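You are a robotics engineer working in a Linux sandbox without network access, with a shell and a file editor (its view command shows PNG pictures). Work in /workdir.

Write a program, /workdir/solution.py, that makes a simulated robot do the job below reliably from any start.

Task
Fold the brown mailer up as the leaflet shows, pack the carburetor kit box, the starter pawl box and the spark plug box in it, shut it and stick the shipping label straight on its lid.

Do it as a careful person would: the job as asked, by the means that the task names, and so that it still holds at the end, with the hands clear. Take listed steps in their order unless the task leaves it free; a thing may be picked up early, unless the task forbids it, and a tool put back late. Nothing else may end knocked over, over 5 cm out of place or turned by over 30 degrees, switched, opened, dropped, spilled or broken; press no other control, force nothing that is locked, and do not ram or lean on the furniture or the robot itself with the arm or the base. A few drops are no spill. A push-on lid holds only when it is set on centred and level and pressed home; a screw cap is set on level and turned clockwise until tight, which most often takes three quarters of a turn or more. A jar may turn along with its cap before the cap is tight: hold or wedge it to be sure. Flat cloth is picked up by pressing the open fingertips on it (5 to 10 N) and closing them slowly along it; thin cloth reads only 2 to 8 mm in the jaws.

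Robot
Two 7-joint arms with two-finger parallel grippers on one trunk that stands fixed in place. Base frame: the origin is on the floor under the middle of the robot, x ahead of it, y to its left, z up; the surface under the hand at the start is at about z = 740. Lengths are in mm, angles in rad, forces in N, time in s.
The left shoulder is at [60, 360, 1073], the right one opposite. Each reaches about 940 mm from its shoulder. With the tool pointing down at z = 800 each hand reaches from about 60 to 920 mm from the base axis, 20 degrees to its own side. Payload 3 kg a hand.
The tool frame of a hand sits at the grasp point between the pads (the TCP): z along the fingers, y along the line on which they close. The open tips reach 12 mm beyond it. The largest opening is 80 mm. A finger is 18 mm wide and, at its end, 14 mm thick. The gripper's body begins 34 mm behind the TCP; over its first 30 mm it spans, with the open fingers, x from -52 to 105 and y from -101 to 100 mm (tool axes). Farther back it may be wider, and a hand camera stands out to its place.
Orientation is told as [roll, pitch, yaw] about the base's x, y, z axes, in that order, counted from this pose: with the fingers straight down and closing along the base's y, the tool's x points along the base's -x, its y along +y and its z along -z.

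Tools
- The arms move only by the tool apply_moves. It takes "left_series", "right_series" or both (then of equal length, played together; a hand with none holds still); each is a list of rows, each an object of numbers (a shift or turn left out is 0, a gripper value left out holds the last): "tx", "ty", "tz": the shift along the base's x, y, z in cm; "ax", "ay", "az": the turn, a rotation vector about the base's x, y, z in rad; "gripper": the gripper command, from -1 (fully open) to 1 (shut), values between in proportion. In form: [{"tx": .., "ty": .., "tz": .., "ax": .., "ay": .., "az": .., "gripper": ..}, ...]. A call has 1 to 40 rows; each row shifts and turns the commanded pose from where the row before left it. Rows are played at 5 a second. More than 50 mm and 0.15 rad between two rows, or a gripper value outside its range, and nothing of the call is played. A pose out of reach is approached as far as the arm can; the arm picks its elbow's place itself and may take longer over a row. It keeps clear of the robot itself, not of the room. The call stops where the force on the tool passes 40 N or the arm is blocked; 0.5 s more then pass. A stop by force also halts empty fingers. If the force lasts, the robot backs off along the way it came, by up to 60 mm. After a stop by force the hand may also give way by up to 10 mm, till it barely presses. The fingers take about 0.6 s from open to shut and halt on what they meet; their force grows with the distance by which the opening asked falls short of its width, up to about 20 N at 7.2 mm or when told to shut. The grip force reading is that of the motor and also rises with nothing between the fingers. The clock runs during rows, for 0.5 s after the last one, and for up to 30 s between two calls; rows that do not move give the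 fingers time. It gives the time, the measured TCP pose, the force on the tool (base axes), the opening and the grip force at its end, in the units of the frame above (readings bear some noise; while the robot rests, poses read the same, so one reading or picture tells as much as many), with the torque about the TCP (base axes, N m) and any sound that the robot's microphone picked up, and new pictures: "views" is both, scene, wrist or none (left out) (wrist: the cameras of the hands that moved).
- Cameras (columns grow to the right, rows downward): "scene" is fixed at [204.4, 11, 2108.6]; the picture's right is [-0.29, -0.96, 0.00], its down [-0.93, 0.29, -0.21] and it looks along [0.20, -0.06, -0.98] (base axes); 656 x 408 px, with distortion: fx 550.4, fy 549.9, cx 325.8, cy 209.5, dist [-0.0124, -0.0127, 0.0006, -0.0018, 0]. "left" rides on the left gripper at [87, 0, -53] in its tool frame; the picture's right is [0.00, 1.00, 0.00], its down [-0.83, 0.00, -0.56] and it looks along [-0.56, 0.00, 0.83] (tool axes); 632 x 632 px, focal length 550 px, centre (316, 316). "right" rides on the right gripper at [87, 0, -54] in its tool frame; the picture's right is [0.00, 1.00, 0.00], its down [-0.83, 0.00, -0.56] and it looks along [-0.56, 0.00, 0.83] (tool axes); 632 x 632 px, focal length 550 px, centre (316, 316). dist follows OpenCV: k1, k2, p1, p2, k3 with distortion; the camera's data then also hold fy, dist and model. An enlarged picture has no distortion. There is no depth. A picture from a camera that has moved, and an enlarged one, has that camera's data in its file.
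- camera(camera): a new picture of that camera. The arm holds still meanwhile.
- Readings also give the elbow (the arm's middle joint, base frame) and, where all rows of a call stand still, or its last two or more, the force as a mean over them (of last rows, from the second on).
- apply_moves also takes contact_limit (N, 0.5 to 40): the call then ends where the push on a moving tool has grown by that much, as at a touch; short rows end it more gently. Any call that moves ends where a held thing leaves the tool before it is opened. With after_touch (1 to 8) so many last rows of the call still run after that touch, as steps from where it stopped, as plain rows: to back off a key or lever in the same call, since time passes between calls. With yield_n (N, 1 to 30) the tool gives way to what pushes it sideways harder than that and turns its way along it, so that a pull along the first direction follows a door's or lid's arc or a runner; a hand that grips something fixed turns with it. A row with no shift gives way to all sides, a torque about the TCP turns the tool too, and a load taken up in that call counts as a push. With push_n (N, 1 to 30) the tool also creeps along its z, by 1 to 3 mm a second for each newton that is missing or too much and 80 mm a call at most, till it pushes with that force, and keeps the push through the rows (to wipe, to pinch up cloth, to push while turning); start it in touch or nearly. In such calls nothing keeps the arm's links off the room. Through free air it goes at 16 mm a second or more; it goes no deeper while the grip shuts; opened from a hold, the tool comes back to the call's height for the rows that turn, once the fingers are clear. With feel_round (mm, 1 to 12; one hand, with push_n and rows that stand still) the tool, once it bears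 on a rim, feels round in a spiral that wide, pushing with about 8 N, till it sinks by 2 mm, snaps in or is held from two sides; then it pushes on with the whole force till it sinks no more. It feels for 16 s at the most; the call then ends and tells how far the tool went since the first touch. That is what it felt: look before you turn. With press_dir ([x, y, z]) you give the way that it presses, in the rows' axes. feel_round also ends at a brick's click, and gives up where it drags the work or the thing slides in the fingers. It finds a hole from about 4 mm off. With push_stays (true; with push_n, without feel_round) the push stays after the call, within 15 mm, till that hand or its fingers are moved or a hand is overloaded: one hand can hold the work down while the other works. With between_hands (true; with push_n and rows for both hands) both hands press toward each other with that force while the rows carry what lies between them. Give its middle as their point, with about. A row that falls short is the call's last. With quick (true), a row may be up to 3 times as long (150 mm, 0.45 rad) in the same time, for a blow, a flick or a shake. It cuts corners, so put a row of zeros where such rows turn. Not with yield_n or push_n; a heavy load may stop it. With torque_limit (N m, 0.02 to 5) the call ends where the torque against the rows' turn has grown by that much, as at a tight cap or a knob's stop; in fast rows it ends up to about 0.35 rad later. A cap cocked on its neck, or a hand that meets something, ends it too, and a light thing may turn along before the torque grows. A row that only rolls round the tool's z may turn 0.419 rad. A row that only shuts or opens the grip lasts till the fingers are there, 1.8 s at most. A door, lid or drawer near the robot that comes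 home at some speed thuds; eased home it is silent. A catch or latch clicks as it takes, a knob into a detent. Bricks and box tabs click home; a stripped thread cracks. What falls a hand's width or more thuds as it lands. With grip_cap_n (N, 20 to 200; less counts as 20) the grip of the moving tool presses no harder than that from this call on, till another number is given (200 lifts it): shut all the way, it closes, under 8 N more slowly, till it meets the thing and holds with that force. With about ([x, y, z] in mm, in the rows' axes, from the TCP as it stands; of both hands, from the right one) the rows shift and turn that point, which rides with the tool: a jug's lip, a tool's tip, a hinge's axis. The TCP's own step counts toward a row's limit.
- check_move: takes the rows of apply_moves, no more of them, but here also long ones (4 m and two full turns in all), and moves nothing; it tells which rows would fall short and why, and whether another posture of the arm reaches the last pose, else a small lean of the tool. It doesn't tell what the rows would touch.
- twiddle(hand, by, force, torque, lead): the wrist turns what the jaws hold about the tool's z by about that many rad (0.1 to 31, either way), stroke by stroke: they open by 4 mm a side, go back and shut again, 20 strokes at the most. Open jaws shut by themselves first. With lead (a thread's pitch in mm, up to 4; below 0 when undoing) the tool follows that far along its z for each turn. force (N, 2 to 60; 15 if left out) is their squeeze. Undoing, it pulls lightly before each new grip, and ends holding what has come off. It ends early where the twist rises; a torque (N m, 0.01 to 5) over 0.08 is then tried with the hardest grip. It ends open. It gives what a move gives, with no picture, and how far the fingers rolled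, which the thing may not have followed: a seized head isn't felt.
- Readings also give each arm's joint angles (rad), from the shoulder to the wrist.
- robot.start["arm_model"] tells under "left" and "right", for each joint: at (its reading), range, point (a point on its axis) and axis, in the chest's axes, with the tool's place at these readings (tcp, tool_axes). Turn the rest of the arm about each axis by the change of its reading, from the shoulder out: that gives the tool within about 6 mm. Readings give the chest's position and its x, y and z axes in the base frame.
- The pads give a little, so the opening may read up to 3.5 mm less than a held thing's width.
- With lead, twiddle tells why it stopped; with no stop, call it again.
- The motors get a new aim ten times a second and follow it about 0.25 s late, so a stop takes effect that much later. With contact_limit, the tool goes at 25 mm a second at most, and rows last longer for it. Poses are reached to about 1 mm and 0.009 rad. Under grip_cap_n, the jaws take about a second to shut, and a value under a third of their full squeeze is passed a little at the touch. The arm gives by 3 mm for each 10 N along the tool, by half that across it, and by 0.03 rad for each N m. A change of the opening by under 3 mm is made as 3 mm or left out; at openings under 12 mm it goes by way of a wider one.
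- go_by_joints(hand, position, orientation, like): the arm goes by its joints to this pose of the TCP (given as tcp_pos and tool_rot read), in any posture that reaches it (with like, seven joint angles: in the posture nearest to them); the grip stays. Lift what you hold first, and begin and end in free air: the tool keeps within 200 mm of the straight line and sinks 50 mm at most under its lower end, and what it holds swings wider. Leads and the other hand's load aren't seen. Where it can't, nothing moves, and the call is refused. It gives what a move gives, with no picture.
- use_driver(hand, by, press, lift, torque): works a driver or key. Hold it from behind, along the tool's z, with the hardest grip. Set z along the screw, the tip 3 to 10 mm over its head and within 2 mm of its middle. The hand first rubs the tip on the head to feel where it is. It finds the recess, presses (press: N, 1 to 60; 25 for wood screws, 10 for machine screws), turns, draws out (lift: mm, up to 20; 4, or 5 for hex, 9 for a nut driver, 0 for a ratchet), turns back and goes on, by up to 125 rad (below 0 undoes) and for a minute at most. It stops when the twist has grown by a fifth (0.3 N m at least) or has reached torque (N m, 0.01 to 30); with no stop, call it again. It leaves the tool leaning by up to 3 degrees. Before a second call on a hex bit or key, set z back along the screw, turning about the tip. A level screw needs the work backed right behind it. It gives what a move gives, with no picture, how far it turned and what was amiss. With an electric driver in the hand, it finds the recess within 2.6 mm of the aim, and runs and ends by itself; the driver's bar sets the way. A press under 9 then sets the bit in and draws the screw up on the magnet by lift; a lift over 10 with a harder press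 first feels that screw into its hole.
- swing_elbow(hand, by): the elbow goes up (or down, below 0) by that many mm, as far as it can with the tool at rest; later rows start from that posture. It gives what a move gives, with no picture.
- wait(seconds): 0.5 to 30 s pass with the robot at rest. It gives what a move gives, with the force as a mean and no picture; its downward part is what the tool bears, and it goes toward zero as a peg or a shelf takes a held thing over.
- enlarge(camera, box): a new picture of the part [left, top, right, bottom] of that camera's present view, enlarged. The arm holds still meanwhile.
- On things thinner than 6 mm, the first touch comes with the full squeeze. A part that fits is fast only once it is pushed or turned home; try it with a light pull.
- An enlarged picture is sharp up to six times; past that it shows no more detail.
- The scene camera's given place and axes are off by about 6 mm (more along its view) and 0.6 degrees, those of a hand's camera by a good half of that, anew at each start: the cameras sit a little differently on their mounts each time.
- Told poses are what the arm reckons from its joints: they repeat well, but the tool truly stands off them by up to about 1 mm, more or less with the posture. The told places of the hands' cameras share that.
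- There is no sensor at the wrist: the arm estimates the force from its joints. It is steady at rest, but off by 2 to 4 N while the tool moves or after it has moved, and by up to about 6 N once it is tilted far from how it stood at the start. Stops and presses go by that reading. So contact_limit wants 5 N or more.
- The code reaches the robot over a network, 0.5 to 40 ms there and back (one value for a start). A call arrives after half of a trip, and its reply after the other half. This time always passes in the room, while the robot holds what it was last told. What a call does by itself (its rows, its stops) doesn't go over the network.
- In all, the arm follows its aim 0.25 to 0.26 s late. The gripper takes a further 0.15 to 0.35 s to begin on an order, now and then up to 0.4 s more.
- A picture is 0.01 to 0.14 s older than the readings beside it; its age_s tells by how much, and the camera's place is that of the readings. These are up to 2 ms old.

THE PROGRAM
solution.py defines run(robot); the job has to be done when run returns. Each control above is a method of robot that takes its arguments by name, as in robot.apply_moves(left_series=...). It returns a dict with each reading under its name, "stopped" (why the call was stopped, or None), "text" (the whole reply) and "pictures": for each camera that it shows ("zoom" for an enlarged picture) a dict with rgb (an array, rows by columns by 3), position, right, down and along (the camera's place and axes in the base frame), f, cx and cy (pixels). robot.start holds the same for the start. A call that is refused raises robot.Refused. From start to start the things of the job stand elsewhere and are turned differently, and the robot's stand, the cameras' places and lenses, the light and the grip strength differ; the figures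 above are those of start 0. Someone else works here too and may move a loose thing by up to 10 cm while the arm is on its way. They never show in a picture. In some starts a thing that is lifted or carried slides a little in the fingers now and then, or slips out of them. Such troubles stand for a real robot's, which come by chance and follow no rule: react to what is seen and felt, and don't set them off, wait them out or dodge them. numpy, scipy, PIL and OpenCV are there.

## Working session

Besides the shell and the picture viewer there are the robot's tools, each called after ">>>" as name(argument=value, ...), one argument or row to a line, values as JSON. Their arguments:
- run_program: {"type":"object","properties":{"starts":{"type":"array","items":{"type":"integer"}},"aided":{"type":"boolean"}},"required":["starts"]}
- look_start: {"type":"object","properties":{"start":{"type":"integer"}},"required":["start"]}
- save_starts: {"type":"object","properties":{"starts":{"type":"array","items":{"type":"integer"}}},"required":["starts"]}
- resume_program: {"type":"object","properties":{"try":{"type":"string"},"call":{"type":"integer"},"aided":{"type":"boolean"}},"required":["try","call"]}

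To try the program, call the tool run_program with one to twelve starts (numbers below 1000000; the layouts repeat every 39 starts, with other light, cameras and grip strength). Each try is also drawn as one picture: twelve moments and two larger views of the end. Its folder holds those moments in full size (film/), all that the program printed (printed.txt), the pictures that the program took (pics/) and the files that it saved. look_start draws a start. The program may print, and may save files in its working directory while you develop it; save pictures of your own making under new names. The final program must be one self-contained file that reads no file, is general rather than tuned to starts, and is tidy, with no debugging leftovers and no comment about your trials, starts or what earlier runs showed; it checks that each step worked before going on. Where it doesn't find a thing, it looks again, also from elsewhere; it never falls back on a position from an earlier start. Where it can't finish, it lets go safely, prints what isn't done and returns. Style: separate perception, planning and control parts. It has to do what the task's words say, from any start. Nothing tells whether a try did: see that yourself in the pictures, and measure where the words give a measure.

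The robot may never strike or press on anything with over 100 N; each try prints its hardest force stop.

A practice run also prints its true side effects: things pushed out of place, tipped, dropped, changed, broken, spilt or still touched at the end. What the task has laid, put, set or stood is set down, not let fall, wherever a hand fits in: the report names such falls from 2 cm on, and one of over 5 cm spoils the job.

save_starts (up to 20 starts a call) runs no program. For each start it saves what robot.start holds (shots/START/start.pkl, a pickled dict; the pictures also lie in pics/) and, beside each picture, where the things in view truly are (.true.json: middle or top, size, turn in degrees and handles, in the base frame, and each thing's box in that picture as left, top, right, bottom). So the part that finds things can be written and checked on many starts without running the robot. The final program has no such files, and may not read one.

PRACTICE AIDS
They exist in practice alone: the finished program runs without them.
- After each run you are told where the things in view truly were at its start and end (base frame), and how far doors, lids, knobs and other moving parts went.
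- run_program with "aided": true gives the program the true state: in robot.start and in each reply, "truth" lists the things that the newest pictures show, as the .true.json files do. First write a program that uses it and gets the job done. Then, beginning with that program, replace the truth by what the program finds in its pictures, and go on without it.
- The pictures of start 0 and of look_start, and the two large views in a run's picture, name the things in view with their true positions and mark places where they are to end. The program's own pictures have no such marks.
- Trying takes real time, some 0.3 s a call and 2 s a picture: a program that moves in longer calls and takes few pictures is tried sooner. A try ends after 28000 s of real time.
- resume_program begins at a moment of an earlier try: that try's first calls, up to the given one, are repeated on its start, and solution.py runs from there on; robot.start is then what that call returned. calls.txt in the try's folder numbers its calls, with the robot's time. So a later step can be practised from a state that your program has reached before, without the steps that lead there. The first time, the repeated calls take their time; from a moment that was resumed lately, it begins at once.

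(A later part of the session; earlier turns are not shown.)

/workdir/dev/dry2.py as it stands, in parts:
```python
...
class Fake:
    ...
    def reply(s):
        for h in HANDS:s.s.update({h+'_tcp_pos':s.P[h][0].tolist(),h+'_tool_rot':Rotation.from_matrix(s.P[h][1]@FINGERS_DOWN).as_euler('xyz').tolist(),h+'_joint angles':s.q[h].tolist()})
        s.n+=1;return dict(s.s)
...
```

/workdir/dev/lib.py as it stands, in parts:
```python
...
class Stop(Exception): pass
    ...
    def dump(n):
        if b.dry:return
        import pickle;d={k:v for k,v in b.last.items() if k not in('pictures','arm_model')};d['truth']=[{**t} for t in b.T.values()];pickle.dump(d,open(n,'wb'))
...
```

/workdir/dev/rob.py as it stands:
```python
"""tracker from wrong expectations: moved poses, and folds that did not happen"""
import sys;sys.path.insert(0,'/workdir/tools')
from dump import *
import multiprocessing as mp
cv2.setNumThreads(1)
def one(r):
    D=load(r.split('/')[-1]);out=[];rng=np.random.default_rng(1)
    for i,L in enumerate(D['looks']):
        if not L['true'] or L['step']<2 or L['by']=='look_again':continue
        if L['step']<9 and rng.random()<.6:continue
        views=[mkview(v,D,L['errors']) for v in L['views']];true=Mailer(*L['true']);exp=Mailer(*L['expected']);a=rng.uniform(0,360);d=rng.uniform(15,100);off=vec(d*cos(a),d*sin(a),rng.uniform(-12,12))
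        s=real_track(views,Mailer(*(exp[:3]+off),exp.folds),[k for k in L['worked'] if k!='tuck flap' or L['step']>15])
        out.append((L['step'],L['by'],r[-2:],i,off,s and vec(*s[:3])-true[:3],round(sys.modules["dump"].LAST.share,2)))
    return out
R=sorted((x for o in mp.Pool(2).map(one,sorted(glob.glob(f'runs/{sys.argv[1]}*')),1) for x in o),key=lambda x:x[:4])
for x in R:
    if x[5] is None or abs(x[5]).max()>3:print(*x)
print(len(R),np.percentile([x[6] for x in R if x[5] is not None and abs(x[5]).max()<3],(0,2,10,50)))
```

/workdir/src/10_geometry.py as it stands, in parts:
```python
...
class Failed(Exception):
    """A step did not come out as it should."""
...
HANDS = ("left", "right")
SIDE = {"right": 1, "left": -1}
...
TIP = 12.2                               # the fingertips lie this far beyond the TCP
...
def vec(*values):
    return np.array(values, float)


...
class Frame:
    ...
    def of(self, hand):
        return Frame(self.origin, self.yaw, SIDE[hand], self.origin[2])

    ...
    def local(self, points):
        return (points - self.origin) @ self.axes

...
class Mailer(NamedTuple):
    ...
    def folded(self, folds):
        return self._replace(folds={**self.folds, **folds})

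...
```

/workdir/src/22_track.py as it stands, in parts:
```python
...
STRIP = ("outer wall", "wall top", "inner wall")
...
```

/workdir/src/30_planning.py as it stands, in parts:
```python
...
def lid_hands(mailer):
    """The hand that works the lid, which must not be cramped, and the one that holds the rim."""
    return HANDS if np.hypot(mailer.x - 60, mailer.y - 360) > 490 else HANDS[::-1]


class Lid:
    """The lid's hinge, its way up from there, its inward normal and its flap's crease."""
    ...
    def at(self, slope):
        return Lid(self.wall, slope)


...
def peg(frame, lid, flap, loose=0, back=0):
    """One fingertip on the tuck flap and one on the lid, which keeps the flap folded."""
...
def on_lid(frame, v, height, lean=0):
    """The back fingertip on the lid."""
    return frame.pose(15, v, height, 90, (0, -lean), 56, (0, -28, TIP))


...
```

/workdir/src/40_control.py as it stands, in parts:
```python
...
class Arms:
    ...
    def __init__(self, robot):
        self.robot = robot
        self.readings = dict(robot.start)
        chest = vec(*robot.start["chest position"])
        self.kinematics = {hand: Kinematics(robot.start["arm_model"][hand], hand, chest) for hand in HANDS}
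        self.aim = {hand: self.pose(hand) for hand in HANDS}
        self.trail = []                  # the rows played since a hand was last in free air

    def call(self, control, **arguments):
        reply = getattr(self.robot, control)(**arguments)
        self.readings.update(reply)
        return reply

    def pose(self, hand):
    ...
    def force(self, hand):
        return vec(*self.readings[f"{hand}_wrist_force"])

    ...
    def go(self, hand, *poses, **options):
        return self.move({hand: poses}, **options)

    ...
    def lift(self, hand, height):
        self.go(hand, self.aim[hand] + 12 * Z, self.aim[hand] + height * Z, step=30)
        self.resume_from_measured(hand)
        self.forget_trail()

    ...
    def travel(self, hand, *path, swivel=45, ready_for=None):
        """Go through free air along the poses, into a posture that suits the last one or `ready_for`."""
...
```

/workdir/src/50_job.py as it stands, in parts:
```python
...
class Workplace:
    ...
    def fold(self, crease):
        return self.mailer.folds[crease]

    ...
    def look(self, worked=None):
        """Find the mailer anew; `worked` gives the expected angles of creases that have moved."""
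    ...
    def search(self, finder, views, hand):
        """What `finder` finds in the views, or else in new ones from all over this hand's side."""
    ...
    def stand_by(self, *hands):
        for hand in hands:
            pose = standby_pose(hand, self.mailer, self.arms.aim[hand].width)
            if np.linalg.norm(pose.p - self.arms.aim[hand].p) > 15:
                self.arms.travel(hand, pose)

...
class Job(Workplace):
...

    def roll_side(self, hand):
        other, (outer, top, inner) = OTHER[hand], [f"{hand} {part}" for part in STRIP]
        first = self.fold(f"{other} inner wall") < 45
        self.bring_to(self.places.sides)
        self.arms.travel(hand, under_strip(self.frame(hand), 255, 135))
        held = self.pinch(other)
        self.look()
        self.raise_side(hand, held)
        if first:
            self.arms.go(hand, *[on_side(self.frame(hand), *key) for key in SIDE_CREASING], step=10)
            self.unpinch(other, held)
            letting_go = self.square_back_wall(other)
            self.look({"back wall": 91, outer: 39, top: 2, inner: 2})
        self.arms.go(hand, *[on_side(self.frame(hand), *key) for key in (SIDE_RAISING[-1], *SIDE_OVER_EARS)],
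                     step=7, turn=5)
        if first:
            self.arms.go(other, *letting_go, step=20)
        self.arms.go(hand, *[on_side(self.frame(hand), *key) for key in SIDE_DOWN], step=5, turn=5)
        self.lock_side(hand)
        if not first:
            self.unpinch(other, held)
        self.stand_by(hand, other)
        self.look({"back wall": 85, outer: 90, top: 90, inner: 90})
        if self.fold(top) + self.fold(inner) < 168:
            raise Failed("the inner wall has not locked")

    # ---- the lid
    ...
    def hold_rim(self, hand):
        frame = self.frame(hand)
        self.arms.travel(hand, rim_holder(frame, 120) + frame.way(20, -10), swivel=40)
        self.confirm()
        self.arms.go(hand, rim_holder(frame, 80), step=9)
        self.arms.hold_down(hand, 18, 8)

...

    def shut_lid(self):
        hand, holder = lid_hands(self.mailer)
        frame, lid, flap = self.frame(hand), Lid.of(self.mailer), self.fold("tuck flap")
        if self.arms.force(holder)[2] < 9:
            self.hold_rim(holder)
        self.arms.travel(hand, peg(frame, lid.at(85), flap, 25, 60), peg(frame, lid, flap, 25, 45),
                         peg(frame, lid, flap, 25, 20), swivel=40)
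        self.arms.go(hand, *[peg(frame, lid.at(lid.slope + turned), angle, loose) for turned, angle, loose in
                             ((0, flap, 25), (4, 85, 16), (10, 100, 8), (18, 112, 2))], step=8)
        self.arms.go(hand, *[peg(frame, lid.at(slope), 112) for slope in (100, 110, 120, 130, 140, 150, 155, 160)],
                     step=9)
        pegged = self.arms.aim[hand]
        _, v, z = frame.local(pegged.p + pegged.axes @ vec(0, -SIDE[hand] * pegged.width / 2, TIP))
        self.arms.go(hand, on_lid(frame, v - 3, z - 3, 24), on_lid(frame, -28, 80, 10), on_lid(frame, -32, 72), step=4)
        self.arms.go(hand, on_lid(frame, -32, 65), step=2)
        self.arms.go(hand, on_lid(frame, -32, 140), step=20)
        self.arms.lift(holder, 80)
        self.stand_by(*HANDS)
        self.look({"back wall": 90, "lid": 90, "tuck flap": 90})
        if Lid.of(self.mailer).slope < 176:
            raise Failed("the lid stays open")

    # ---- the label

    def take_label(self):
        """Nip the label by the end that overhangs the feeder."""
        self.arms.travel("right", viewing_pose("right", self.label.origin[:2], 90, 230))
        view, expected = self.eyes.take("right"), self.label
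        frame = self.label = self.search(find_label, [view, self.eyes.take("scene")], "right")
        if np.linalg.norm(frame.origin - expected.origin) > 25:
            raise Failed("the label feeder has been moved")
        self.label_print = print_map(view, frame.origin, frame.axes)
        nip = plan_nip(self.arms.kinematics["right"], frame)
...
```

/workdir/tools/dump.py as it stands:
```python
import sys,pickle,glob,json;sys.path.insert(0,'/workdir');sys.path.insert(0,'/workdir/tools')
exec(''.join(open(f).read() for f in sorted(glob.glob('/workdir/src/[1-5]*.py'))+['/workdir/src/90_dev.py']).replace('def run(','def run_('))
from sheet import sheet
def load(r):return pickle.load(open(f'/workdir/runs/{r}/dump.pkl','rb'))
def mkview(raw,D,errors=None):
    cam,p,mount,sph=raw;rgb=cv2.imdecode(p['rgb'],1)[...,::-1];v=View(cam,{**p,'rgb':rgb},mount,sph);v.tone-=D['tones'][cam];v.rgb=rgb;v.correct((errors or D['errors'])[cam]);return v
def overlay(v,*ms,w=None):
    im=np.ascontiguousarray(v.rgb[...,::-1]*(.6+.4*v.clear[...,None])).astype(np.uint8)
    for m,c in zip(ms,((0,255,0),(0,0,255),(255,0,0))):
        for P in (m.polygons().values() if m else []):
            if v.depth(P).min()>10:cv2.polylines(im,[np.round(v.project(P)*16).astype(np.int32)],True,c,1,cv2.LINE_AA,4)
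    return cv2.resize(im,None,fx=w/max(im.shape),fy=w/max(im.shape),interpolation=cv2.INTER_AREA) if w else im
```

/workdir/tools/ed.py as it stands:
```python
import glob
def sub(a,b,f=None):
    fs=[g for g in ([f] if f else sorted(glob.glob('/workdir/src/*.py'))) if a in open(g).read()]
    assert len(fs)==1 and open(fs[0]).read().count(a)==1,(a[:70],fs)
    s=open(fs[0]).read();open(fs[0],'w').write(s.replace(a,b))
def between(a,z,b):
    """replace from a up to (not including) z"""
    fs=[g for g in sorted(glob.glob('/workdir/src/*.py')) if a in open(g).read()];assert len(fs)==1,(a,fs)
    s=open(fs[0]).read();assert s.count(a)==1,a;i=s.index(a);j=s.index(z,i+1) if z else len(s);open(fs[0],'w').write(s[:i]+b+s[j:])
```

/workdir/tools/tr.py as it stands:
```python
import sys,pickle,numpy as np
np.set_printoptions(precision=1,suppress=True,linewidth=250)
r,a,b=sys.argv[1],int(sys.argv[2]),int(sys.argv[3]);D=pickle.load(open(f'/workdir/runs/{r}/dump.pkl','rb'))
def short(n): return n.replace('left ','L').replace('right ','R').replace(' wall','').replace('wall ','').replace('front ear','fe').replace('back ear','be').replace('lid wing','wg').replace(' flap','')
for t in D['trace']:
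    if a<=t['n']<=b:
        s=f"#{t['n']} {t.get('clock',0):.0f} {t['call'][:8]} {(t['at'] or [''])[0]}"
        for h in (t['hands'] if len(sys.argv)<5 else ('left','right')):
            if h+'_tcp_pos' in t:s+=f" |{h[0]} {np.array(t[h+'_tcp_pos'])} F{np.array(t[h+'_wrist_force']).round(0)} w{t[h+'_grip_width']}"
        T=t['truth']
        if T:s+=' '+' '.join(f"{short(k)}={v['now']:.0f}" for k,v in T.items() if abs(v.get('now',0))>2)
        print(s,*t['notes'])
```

View /workdir/v/show.png

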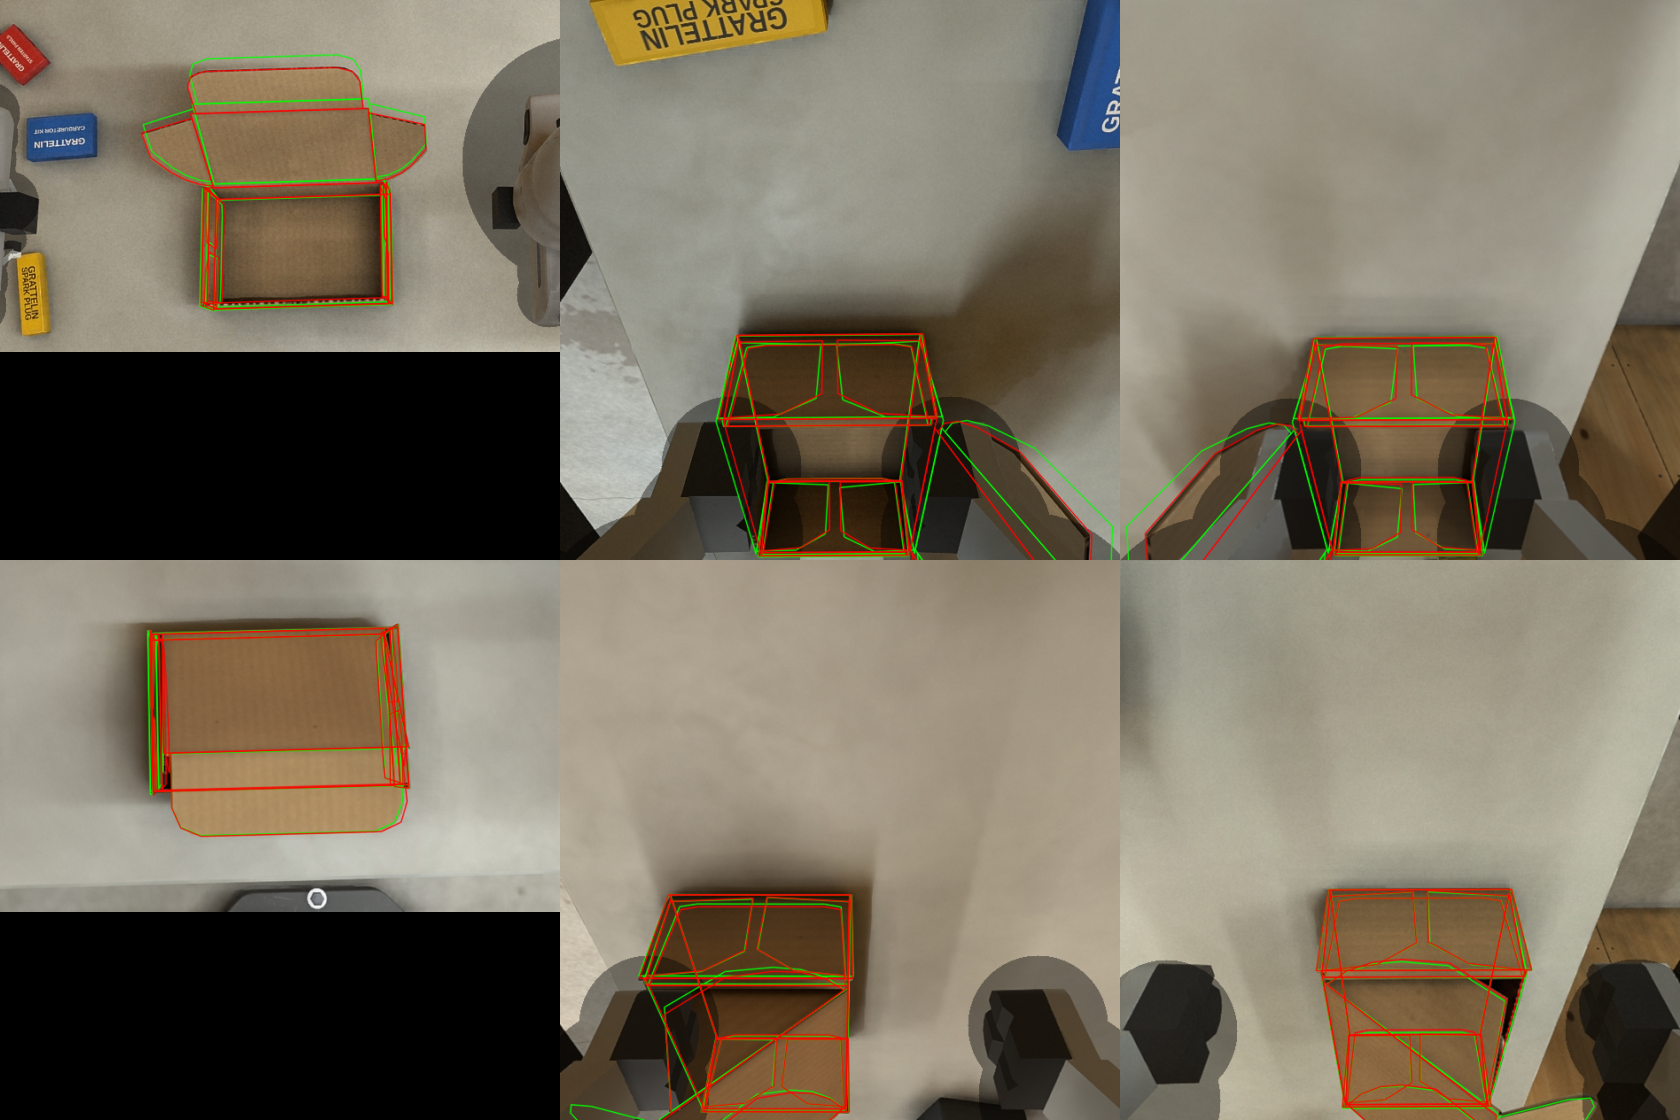

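```bash
cd /workdir; for s in 2 7 14 19 20 23 24 25 27 32 34 35; do echo -n "$s: "; grep -h heard runs/071_start$s/log.txt | sed 's/.*\[.\(.*\).\] heard:/\1/' | cut -c1-40 | tr '\n' ';'; python3 tools/tr.py 071_start$s 0 999 | grep shut_lid:2154 | grep -o -e 'F\[[^]]*\]' -e 'tuck=[0-9]*' -e ' lid=[0-9]*' | tr '\n' ' '; grep -B1 -m1 -e '--- 18' runs/071_start$s/log.txt | head -1 | grep -o -e 'back=[0-9]* lid=[0-9]*' -e "'back': [-0-9]*" -e "'lid': [-0-9]*" | tr '\n' ' '; echo; done; cat /tmp/dry.txt
```

```text
2: lock_side:2056 click, click;lock_side:2055 click, click;F[-2.  1.  4.] tuck=106  lid=69 back=90 lid=90 
7: lock_side:2056 click, click;lock_side:2055 click, click;stick_label:2209 thud, thud;F[-4. -5.  5.] tuck=112  lid=69 back=90 lid=90 'lid': -5 
14: lock_side:2056 click, click;lock_side:2055 click, click;F[-0. -0.  2.] tuck=106  lid=69 back=90 lid=90 
19: lock_side:2056 click, click;lock_side:2055 click, click;stick_label:2209 thud, thud, thud;stand_by:1664 thud;F[-1.  0.  4.] tuck=112  lid=69 back=90 lid=90 'lid': -3 
20: lock_side:2056 click, click;lock_side:2049 click, click;F[ 3. -5. 28.] tuck=105  lid=60 F[-2.  0.  2.] tuck=107  lid=71 back=91 lid=90 'lid': -3 
23: lock_side:2056 click, click;lock_side:2049 click, click;go_round:1669 thud STOP stopped (left ha;
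24: lock_side:2056 click, click;lock_side:2055 click, click;F[-2. -1.  4.] tuck=108  lid=69 back=90 lid=90 
25: lock_side:2056 click, click;lock_side:2055 click, click;stick_label:2209 thud, thud;F[-1.  2.  5.] tuck=108  lid=69 back=90 lid=90 
27: lock_side:2056 click, click;lock_side:2055 click, click;F[-2. -0.  4.] tuck=111  lid=68 back=90 lid=90 
32: lock_side:2056 click, click;lock_side:2055 click, click;F[ 0. -0.  3.] tuck=109  lid=68 back=90 lid=90 
34: lock_side:2056 click, click;lock_side:2055 click, click;F[-1. -1.  1.] tuck=108  lid=70 back=90 lid=90 
35: lock_side:2056 click, click;lock_side:2055 click, click;stick_label:2209 thud, thud;F[-3. -2.  2.] tuck=115  lid=68 back=90 lid=91 'lid': -4 
```

```bash
cd /workdir; cat > /tmp/e4.py <<'E'
import sys;sys.path.insert(0,'tools')
from ed import *
between("    def shut_lid(self):","    # ---- the label\n\n    def take_label",'''    def tuck_in(self, hand):
        """Swing the lid down with its flap held folded, till the flap is behind the front wall."""
        frame, lid = self.frame(hand), Lid(90, Lid.of(self.mailer).slope)
        flap = np.clip(self.fold("tuck flap"), 52, 70)
        self.arms.travel(hand, peg(frame, lid.at(max(lid.slope, 85)), flap, 25, 60), peg(frame, lid, flap, 25, 45),
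                         peg(frame, lid, flap, 25, 20), swivel=40)
        slopes = np.linspace(lid.slope, np.clip(135, lid.slope, lid.slope + 18), 4)
        self.arms.go(hand, *[peg(frame, lid.at(slope), angle, loose) for slope, angle, loose in
                             zip(slopes, (flap, 85, 100, 114), (25, 16, 8, 2))], step=8)
        self.arms.go(hand, *[peg(frame, lid.at(slope), 116) for slope in (100, 110, 120, 130, 140, 150, 155, 160)
                             if slope > slopes[-1]], step=9)
        pegged = self.arms.aim[hand]
        _, v, z = frame.local(pegged.p + pegged.axes @ vec(0, -SIDE[hand] * pegged.width / 2, TIP))
        self.arms.go(hand, on_lid(frame, v - 3, z - 3, 24), on_lid(frame, -28, 80, 10), step=4)

    def shut_lid(self):
        hand, holder = lid_hands(self.mailer)
        if self.arms.force(holder)[2] < 9:
            self.hold_rim(holder)
        frame = self.frame(hand)
        if Lid.of(self.mailer).slope < 156:
            self.tuck_in(hand)
        else:
            self.arms.travel(hand, on_lid(frame, -32, 150))
        self.arms.go(hand, on_lid(frame, -32, 72), step=4)
        self.arms.go(hand, on_lid(frame, -32, 65), step=2)
        self.arms.go(hand, on_lid(frame, -32, 140), step=20)
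        self.arms.lift(holder, 80)
        self.stand_by(*HANDS)
        self.look({"back wall": 90, "lid": 90, "tuck flap": 90})
        if Lid.of(self.mailer).slope < 170:
            raise Failed("the lid stays open")

''')
sub('''        first = self.fold(f"{other} inner wall") < 45
''','''        if self.is_locked(hand):
            return
        first, clicks = not self.is_locked(other), self.arms.clicks
''')
sub('''        if self.fold(top) + self.fold(inner) < 168:
            raise Failed("the inner wall has not locked")
''','''        if self.arms.clicks > clicks and self.fold(outer) > 82:
            self.mailer = self.mailer.folded({top: 87, inner: 92})
        if not self.is_locked(hand):
            raise Failed("the inner wall has not locked")
''')
sub('''    def roll_side(self, hand):
''','''    def is_locked(self, hand):
        outer, top, inner = (self.fold(f"{hand} {part}") for part in STRIP)
        return outer > 82 and top + inner > 160

    def roll_side(self, hand):
''')
sub('''        self.readings.update(reply)
''','''        self.readings.update(reply)
        self.clicks += bool(re.search(r"^heard.*click", reply["text"], re.MULTILINE))
''')
sub('''        self.trail = []                  # the rows''','''        self.clicks = 0                  # how often a click has been heard
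        self.trail = []                  # the rows''')
E
python3 /tmp/e4.py; sleep 200; cat /tmp/dry.txt | cut -c1-260; grep -n "def \|return" dev/rob.py | head; python3 - <<'E'
import pickle
D=pickle.load(open('/workdir/runs/071_start24/dump.pkl','rb'))
print([t for t in D['trace'] if t['call']=='camera'][0].keys())
E
```

```text
draw 25 12 start [ 887.  227. -118.] [-80.   0.] 65 -159
draw 32 11 carbu [755. 308.  87.] [-55.   0.] 34 -81
draw 10 12 start [800. 320.  99.] [-55.   0.] 39 -166
draw 20 1 carbu [737. 305. -99.] [-30.3 -17.5] 24 -28
draw 23 12 start [757. 246.  75.] [-80.   0.] 46 -168
0.T | l j2neg -39@23,-38@30(x26) ; r j2neg -21@10,-21@36(x12)
1.set_down:152<set_on_table:162 | l f-/box 6@36,9@5 ; l f+/box 1@31
1.pick_box:317<park_box:334 | l j7 7@11 ; l body/leaflet 7@20 ; l j4 5@28,9@31
1.pick_box:318<park_box:334 | l j7 2@11,7@12(x4) ; l body/leaflet 2@20
1.pick_box:322<park_box:334 | l j7 9@11 ; l body/leaflet 8@20 ; l j4 2@28,6@31
1.draw_box:305<pick_box:315 | l body/leaflet 4@20
1.stroke:269<place_blank:259T | l body/hand 14@25
1.go_round:101<find_box_again:292T | l j4 3@28,7@31
1.go_round:101<set_on_table:161T | l j4 8@28,10@31
2.fold_front_wall:364 | r cam/hand 15@0,15@1(x39)
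2.fold_front_wall:368 | r hand/arm 25@35
3.press:108<hold_base:375 | r j7 0@14,0@28(x12)
4.fold_back_wall:418 | r j7 5@28,8@14(x3)
9.raise_side:453<roll_side:496 | l f+/box 8@24,10@38
9.raise_side:457<roll_side:496 | l f+/box 9@24
11.pick_box:317<pack:339 | l j7 9@16
11.pick_box:318<pack:339 | l j7 4@16
12.draw_box:305<pick_box:315 | l f-/leaflet -2@25 ; l blk/leaflet -3@25
12.draw_box:306<pick_box:315 | l blk/leaflet 4@25
12.pick_box:317<pack:339 | l body/leaflet 10@25 ; l j7 9@31
12.pick_box:318<pack:339 | l body/leaflet 4@25,7@37 ; l j7 3@31
13.pick_box:318<pack:339 | l j7 5@19
16.pinch_flap:522<fold_flap:563 | r reach -3@20
16.hold_rim:554<fold_flap:562T | r j4 6@27,7@33(x3)
16.hold_rim:556<fold_flap:562 | r j4 8@27,9@33
17.shut_lid:590 | r j4 9@27,10@33
18.stand_by:96<lay_label:651T | r hand/arm 25@10
18.take_label:609<lay_label:640T | r j6 4@14
18.take_label:613<lay_label:640 | r j6 5@34
18.take_label:614<lay_label:640 | r j6 8@34
6:def one(r):
14:    return out
dict_keys(['n', 'call', 'at', 'truth', 'notes', 'hands'])
```

```bash
cd /workdir && ls && wc -l src/*.py && cat mk.sh
```

```text
__pycache__
dev
mk.sh
pics
runs
shots
solution.py
src
start0
tools
v
   378 src/10_geometry.py
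   144 src/20_perception.py
   235 src/22_track.py
    98 src/25_things.py
    45 src/28_eyes.py
   573 src/30_planning.py
   173 src/40_control.py
   716 src/50_job.py
    84 src/90_dev.py
  2446 total
#!/bin/bash
# mk.sh "TRUTH=2;UNTIL=99;ATTEMPTS=1" [run:step ...]   |   mk.sh final
cd /workdir
if [ "$1" = final ]; then cat src/[1-5]*.py > solution.py; else
cat src/[1-5]*.py src/90_dev.py > solution.py; echo "TRUTH=1;UNTIL=99;$1" >> solution.py; shift
python3 - "$@" >> solution.py <<'P'
import sys,pickle,zlib,base64,glob
S=[]
for a in sys.argv[1:]:
    r,i,*k=a.split(':');st=[s for s in pickle.load(open(f'runs/{r}/states.pkl','rb')) if s['step']==int(i)][int(k[0]) if k else 0];S.append(st);print(r,'call',st['n'],st['clock'],file=sys.stderr)
print(f"STATES=pickle.loads(zlib.decompress(base64.b64decode({base64.b64encode(zlib.compress(pickle.dumps(S)))!r})))")
P
fi
python3 -m py_compile solution.py && echo ok
```

```bash
cd /workdir && sed -n 1,420p src/50_job.py
```

```text
# ======================================================================================
# The job
# ======================================================================================

ENDS = {-1: "front", 1: "back"}
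LID_CREASES = ("back wall", "lid", "tuck flap")
ATTEMPTS = 6


class Step(NamedTuple):
    name: str
    action: object
    creases: tuple = ()


class Workplace:
    """What is known of the things on the table, and the motions that several steps share."""

    def __init__(self, robot):
        self.arms = Arms(robot)
        self.eyes = Eyes(self.arms)
        self.mailer = self.edge = self.label = self.places = None
        self.boxes = {}
        self.views = []                  # the newest pictures of the mailer
        self.load = None                 # the hand that holds a box, and that box's name
        self.nip = None                  # how the right hand holds the label
        self.label_print, self.label_laid = None, False

    def frame(self, hand):
        return self.mailer.frame.of(hand)

    def fold(self, crease):
        return self.mailer.folds[crease]

    @property
    def feeder(self):
        return self.label.outline(FEEDER)

    # ---- looking

    def look(self, worked=None):
        """Find the mailer anew; `worked` gives the expected angles of creases that have moved."""
        expected = self.mailer.folded(worked or {})
        self.views = self.eyes.around(expected)
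        mailer = track_mailer(self.views, expected, worked or {})
        if mailer is None:
            raise Failed("the mailer is not where it was expected")
        self.mailer = mailer

    def look_again(self, creases):
        """Find the mailer after a mishap, from more and more places."""
        self.views = [self.eyes.take("scene"), *self.eyes.around(self.mailer)]
        for hand, target in itertools.product(HANDS, (self.mailer[:2], (self.edge + 250, 0))):
            mailer = track_mailer(self.views, self.mailer, creases)
            if mailer:
                self.mailer = mailer
                return
            self.views += self.view_from(hand, target, 90, 330)
            self.arms.travel(hand, rest_pose(hand))
        raise Failed("the mailer is nowhere to be seen")

    def confirm(self):
        """Make sure, just before touching it, that the mailer has not been moved."""
        seen = track_mailer(self.eyes.around(self.mailer), self.mailer, {})
        if seen and np.any(abs(wrap(vec(*seen[:3]) - self.mailer[:3])) > (6, 6, 3.5)):
            self.mailer = seen
            raise Failed("the mailer has been moved")

    def check(self, crease, least):
        if self.fold(crease) < least:
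            raise Failed(f"the {crease} stays at {self.fold(crease):.0f} degrees")

    def view_from(self, hand, target, turn, height=260):
        self.arms.travel(hand, viewing_pose(hand, target, turn, height))
        return [self.eyes.take(hand), self.eyes.take("scene")]

    def search(self, finder, views, hand):
        """What `finder` finds in the views, or else in new ones from all over this hand's side."""
        found = finder(views)
        for x, y in itertools.product((480, 700), (430, 230)):
            if found is None:
                views = views + self.view_from(hand, (x, -SIDE[hand] * y), 90, 300)
                found = finder(views)
        if found is None:
            raise Failed("it is nowhere to be seen")
        return found

    # ---- getting about, and holding the mailer

    def stand_by(self, *hands):
        for hand in hands:
            pose = standby_pose(hand, self.mailer, self.arms.aim[hand].width)
            if np.linalg.norm(pose.p - self.arms.aim[hand].p) > 15:
                self.arms.travel(hand, pose)

    def go_round(self, hand, pose):
        """Travel to a pose, round the lid once that may stand up."""
        path = round_the_lid(hand, self.mailer, self.arms.aim[hand], pose)
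        self.arms.travel(hand, *path if self.fold("front wall") > 20 else [pose])

    def press(self, hand, pose, force, confirmed=False):
        """Hold the card down; `pose` has the fingertips at the table's height."""
        self.arms.travel(hand, pose + 125 * Z)
        if not confirmed:
            self.confirm()
        self.arms.go(hand, *[pose + height * Z for height in (90, 60, 40, 29, 22)])
        self.arms.hold_down(hand, force)

    def pinch(self, hand, across=0):
        """Take the front wall; returns the frame in which the hand holds it."""
        frame = self.frame(hand).moved(-across)
        self.arms.travel(hand, wall_pinch(frame, 40, height=120), swivel=40)
        self.confirm()
        self.arms.go(hand, wall_pinch(frame, 40, height=70), wall_pinch(frame, 36), step=15)
        self.arms.go(hand, *[wall_pinch(frame, width) for width in (18, 18, 8, 8, 8, 0, 0, 0, 0)])
        if not 1.5 < self.arms.width(hand) < 4.5:
            raise Failed("the fingers missed the front wall")
        self.arms.forget_trail()
        return frame

    def unpinch(self, hand, frame):
        self.arms.go(hand, *[wall_pinch(frame, 30)] * 4, wall_pinch(frame, 30, height=130), step=25)
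        self.arms.forget_trail()

    def is_at(self, place):
        return np.linalg.norm(vec(*place) - self.mailer[:2]) < 12 and abs(wrap(self.mailer.yaw + 90)) < 4

    def shift(self, hand, frame, place):
        """Slide the pinched mailer along the table; returns the frame in which the hand now holds it."""
        if self.is_at(place):
            return frame
        goal = Mailer(*place, -90, self.mailer.folds)
        frame = goal.frame.of(hand).moved(*self.frame(hand).local(frame.origin)[:2])
        self.arms.go(hand, wall_pinch(frame, 0), step=8, turn=2, carrying=True)
        self.arms.forget_trail()
        self.mailer = goal
        return frame

    def bring_to(self, place):
        """Slide the mailer, by its front wall, back to a place that it has strayed far from."""
        if np.linalg.norm(vec(*place) - self.mailer[:2]) > 30 or abs(wrap(self.mailer.yaw + 90)) > 8:
            self.stand_by(*HANDS)
            held = self.pinch("right", FAR_PINCH if min(place[1], self.mailer.y) < 90 else 0)
            self.unpinch("right", self.shift("right", held, place))
            self.stand_by("right")
            self.look()

    def set_down(self, hand, box, pose_at):
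        """Lower the held box till it touches, and let go; `pose_at` takes a height and an opening."""
        self.arms.go(hand, pose_at(0, box.size[1] - 8), step=5, contact_limit=8, carrying=True)
        above = self.arms.aim[hand].p[2] - pose_at(0, 0).p[2]
        if above > box.size[2] + 12:
            raise Failed("the box is held up on its way down")
        opened = self.arms.aim[hand].grip(box.size[1] + 12)
        self.load = None
        self.arms.go(hand, *[opened] * 4, pose_at(125, opened.width), step=25)

    def set_on_table(self, hand, name, box):
        self.go_round(hand, box_grasp(hand, box, 60, -8))
        self.set_down(hand, box, lambda above, width: box_grasp(hand, box, above, width - box.size[1]))
        self.boxes[name] = box

    # ---- mishaps

    def put_back(self):
        """Set a box that is still in the hand down where it was taken."""
        hand, name = self.load
        self.load = None
        if abs(self.arms.width(hand) - self.boxes[name].size[1]) < 5.5:
            self.arms.lift(hand, max(TABLE + 125 - self.arms.aim[hand].p[2], 15))
            self.set_on_table(hand, name, self.boxes[name])

    def relieve(self, hand):
        self.arms.resume_from_measured(hand)
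        if self.arms.force(hand)[2] > 9:
            self.arms.go(hand, self.arms.aim[hand] + 12 * Z)

    def let_go(self, hand):
        self.arms.grip(hand, min(self.arms.width(hand) + 24, 80))
        if self.arms.aim[hand].p[2] < TABLE + 130:
            self.arms.go(hand, self.arms.aim[hand].drawn_back(70), step=15)

    def withdraw(self, hand):
        if self.arms.width(hand) < 15:
            raise Failed(f"the {hand} hand does not open")
        self.arms.lift(hand, max(TABLE + 190 - self.arms.aim[hand].p[2], 15))
        if self.mailer:
            self.go_round(hand, standby_pose(hand, self.mailer, self.arms.aim[hand].width))
        else:
            self.arms.unfold(hand, rest_pose(hand))

    def back_off(self, blocked):
        """Get both hands clear of the work, as far as each part of that can be done."""
        outer_first = sorted(HANDS, key=lambda hand: self.arms.aim[hand].p[1] * SIDE[hand])
        actions = [self.put_back] if self.load else [self.arms.retrace] if blocked else []
        actions += [functools.partial(action, hand) for hand in outer_first for action in (self.relieve, self.let_go)]
        for action in actions + [functools.partial(self.withdraw, hand) for hand in outer_first]:
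            try:
                action()
            except Failed as failure:
                print(f"Backing off: {failure}")


class Job(Workplace):
    """The steps of the job. Each checks its result, and can be begun again after `back_off`."""

    def steps(self):
        do = functools.partial
        return [Step("find the things", self.survey),
                Step("slide the blank to the table's edge", self.place_blank),
                Step("fold the front wall up", self.fold_front_wall, ("front wall",)),
                Step("raise the lid", self.raise_lid, LID_CREASES),
                Step("fold the back wall up", self.fold_back_wall, LID_CREASES),
                *[Step(f"fold the {hand} {ENDS[end]} ear in", do(self.fold_ear, hand, end),
                       (f"{hand} {ENDS[end]} ear",)) for hand in ("right", "left") for end in (1, -1)],
                *[Step(f"roll the {hand} side in", do(self.roll_side, hand),
                       ("back wall", *(f"{hand} {part}" for part in STRIP))) for hand in HANDS],
                *[Step(f"pack the {name}", do(self.pack, name)) for name in BOX_SIZES],
                *[Step(f"fold the {hand} lid wing in", do(self.fold_wing, hand), ("lid", f"{hand} lid wing"))
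                  for hand in HANDS],
                Step("fold the tuck flap", self.fold_flap, LID_CREASES[1:]),
                Step("shut the lid", self.shut_lid, (*LID_CREASES[1:], "left lid wing", "right lid wing")),
                Step("lay the label on the lid", self.lay_label),
                Step("press the label on", self.press_label)]

    # ---- finding the things, and sliding the blank

    def survey(self):
        for hand in HANDS:
            self.arms.unfold(hand, rest_pose(hand))
        views = [self.eyes.take(camera) for camera in ("scene", *HANDS)]
        blank = self.search(find_blank, views, "left")
        views.append(self.eyes.close_up(blank.corners))
        for hand in HANDS:
            for turn in (0, 180):
                views += self.view_from(hand, place_of(blank)[:2], turn)
            self.arms.travel(hand, rest_pose(hand))
        blank = self.eyes.calibrate(views, blank)
        if blank is None:
            raise Failed("the pictures of the blank do not agree")
        self.edge = find_table_edge(views)
        self.label = self.search(find_label, views, "right")
        for name in BOX_SIZES:
            self.boxes[name] = self.search(lambda views: find_box(views, name, self.edge), views, "left")
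        self.mailer = blank

    def place_blank(self):
        self.places = plan_work_places(self.edge, self.feeder, self.mailer.y)
        for _ in range(8):
            path = plan_slide(place_of(self.mailer), self.places, self.edge, self.feeder, self.boxes.values())
            hindering = np.flatnonzero(boxes_in_the_way(path, self.places, self.boxes.values()))
            if len(hindering):
                self.park_box(list(self.boxes)[hindering[0]], path)
            elif np.all(abs(path[-1] - path[0]) < (6, 15, 3)):
                return
            else:
                self.stroke(path)
        raise Failed("the blank does not follow the hands")

    def stroke(self, path):
        """Slide the blank under both hands, along as much of the path as they can follow."""
        count, grasp = plan_stroke(path, self.edge, self.feeder)
        if count < 2:
            raise Failed("the hands find no place on the blank")
        hovering = pressing_poses(path[0], grasp, 150)
        for hand in sorted(HANDS, key=lambda hand: -np.linalg.norm(hovering[hand].p - self.arms.aim[OTHER[hand]].p)):
            self.arms.travel(hand, hovering[hand])
        self.look()
        if np.linalg.norm(wrap(place_of(self.mailer) - path[0])) > 8:
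            return
        pressing = [pressing_poses(place, grasp, -1) for place in path[:count]]
        self.arms.move({hand: [pressing[0][hand] + height * Z for height in (110, 70, 40, 22, 12, 6, 3, 0, 0)]
                        for hand in HANDS})
        self.arms.move({hand: [poses[hand] for poses in (*pressing[1:], pressing[-1])] for hand in HANDS}, step=16)
        self.arms.move({hand: [self.arms.aim[hand] + height * Z for height in (12, 160)] for hand in HANDS})
        self.mailer = blank_at(path[count - 1])
        self.look()

    # ---- the small boxes

    def other_boxes(self, name):
        return [box for other, box in self.boxes.items() if other != name]

    def find_box_again(self, name):
        """The box as seen from close above it, and the hand that stands there."""
        for _ in range(4):
            hand = "left" if self.boxes[name].y > self.mailer.y - 100 else "right"
            lookout = box_lookout(hand, self.boxes[name], self.edge)
            far = np.linalg.norm(self.arms.aim[hand].p[:2] - lookout.p[:2]) > 110
            (self.go_round if far else self.arms.travel)(hand, lookout)
            views = [self.eyes.take(hand), self.eyes.take("scene")]
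            self.boxes = {other: find_box(views, other, self.edge) or box for other, box in self.boxes.items()}
            box = self.boxes[name] = self.search(lambda views: find_box(views, name, self.edge), views, hand)
            if np.linalg.norm(box_lookout(hand, box, self.edge).p - self.arms.aim[hand].p) < 25:
                return box, hand
        raise Failed(f"the {name} does not keep still")

    def draw_box(self, hand, name):
        """Draw a box, under the fingertips, to where the hand gets round it."""
        shift = plan_drawing(hand, self.boxes[name], self.other_boxes(name), self.mailer, self.edge)
        on_top = drawing_pose(hand, self.boxes[name], shift)
        self.arms.travel(hand, on_top + 115 * Z)
        self.arms.go(hand, *[on_top + height * Z for height in (80, 45, 22, 10, 4, 0, -2.5)])
        self.arms.go(hand, *[on_top + (shift - 2.5 * Z)] * 2, step=8)
        self.arms.lift(hand, 115)
        self.boxes[name] = self.boxes[name].shifted(shift)

    def pick_box(self, name):
        """Lift a box; returns the hand that holds it."""
        for _ in range(5):
            box, hand = self.find_box_again(name)
            if max(overreach(hand, box, self.edge), crowding(hand, box, self.other_boxes(name), self.mailer)) > 0:
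                self.draw_box(hand, name)
                continue
            self.arms.go(hand, *[box_grasp(hand, box, above, GRIP_PLAY) for above in (80, 28)], step=25)
            if not self.arms.go(hand, box_grasp(hand, box, 0, GRIP_PLAY), step=5, contact_limit=8):
                self.arms.grip(hand, box.size[1] - 8)
                if abs(self.arms.width(hand) - box.size[1]) < 5:
                    self.load = hand, name
                    self.arms.go(hand, box_grasp(hand, box, 105, -8), step=22, carrying=True)
                    return hand
                self.arms.grip(hand, box.size[1] + GRIP_PLAY)
            self.arms.lift(hand, 100)
        raise Failed(f"the fingers do not get hold of the {name}")

    def park_box(self, name, path):
        spot = plan_parking(self.boxes[name], self.other_boxes(name), path, self.places, self.edge)
        if spot is None:
            raise Failed(f"there is no room for the {name}")
        for hand in HANDS:
            self.arms.travel(hand, rest_pose(hand))
        self.set_on_table(self.pick_box(name), name, self.boxes[name]._replace(x=spot.x, y=spot.y))

    def pack(self, name):
        if not box_in_mailer(self.views, name, self.mailer):
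            self.bring_to(self.places.packing)
            hand = self.pick_box(name)
            box, pose_at = self.boxes[name], functools.partial(packing_pose, self.mailer.frame, name)
            self.go_round(hand, pose_at(95, box.size[1] - 8))
            self.confirm()
            self.set_down(hand, box, pose_at)
            self.look()
            if not box_in_mailer(self.views, name, self.mailer):
                raise Failed(f"the {name} is not in the mailer")
        del self.boxes[name]

    # ---- the front and back walls

    def fold_front_wall(self):
        if abs(self.mailer.x - self.edge - 100) > 9 or abs(wrap(self.mailer.yaw + 90)) > 5:
            self.place_blank()
        aside = np.clip(self.mailer.y - np.interp(self.mailer.x, (360, 440), (25, -80)), -40, 32)
        frame = self.frame("right").moved(aside)
        outside = behind(frame, -1, WALL_CREASE + WALL + 12, 0, 28)
        self.stand_by("left")
        self.arms.travel("right", outside + 110 * Z, ready_for=on_wall(frame, -1, 70))
        self.press("left", self.frame("left").pose(-aside, 21, 0, 180, (14, 26)), 27)
        self.arms.go("right", *[outside + height * Z for height in (75, 45, 28, 20)])
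        if self.arms.go("right", outside + -12 * Z, step=5, contact_limit=7):
            self.edge -= 16
            raise Failed("the blank does not overhang the table")
        self.arms.go("right", *[under_front_wall(frame, angle) for angle in (0, 8, 18, 30, 42, 52)],
                     *[on_wall(frame, -1, angle) for angle in range(70, 151, 10)], step=8)
        self.arms.wait(6)
        self.arms.go("right", *[on_wall(frame, -1, angle) for angle in (125, 100, 70)], step=15)
        self.arms.lift("right", 90)
        self.arms.lift("left", 130)
        self.arms.travel("left", scoop(self.frame("left"), 125, 150))
        self.look({"front wall": 84})
        self.check("front wall", 72)

    def hold_base(self):
        self.press("right", self.frame("right").pose(-20, -30, 0, 0, (0, -14)), 25, confirmed=True)

    def raise_lid(self):
        """Tip the blank to get a finger under the tuck flap, and swing that up."""
        if self.fold("back wall") > 30:
            return
        self.arms.travel("left", scoop(self.frame("left"), 125, 150))
        held = self.shift("right", self.pinch("right", FAR_PINCH), self.places.back)
        self.look()
        frame, tipped = self.frame("left"), functools.partial(tipping_blank, self.frame("right"), wall_pinch(held, 0))
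        self.arms.move({"right": [tipped(angle) for angle in (4, 8, 12, 15, 15, 15)],
                        "left": [scoop(frame, *place) for place in
                                 ((120, 130), (115, 110), (108, 90), (100, 70), (90, 14), (60, 12))]},
                       step=10, turn=4, carrying=True)
        self.arms.move({"right": [tipped(angle) for angle in (10, 5, 2, 0)],
                        "left": [scoop(frame, 62, 14), *[scoop_swing(frame, angle) for angle in (12, 16, 21)]]},
                       step=7, turn=2.5, carrying=True)
        self.unpinch("right", held)
        self.hold_base()
        self.arms.go("left", *[scoop_swing(frame, angle) for angle in range(25, 91, 5)], step=10)
        self.arms.wait(4)
        self.arms.go("left", *[behind_flap(frame.moved(32), angle) for angle in (86, 75, 65, 55, 46, 37)], step=15)
        self.look({"back wall": 44})
        self.check("back wall", 30)

    def fold_back_wall(self):
        if self.fold("back wall") > 60:
            return
        frame = self.frame("left").moved(32)
        way = way_behind_lid(frame, self.fold("back wall"))
        if self.arms.force("right")[2] < 9:
            self.hold_base()
        if np.linalg.norm(way[0].p - self.arms.aim["left"].p) > 70:
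            del way[0]
            self.go_round("left", way[0] + 50 * Z)
        self.arms.go("left", *way, step=15)
        self.arms.go("left", *[on_wall(frame, 1, angle) for angle in (80, 90, 100, 110, 120, 130, 140, 145, 150)],
                     step=5)
        self.arms.wait(10)
        self.arms.go("left", *[on_wall(frame, 1, angle) for angle in (130, 110, 90, 70)],
                     behind(frame, 1, 162, 45, 30), leanest("left", lambda lean: behind(frame, 1, 222, 160, lean), 20),
                     step=12)
        self.arms.go("left", self.arms.aim["left"] + frame.way(230, -20, 20))
        self.arms.lift("right", 140)
        self.stand_by("right", "left")
        self.look({"back wall": 75, "lid": -22})
```

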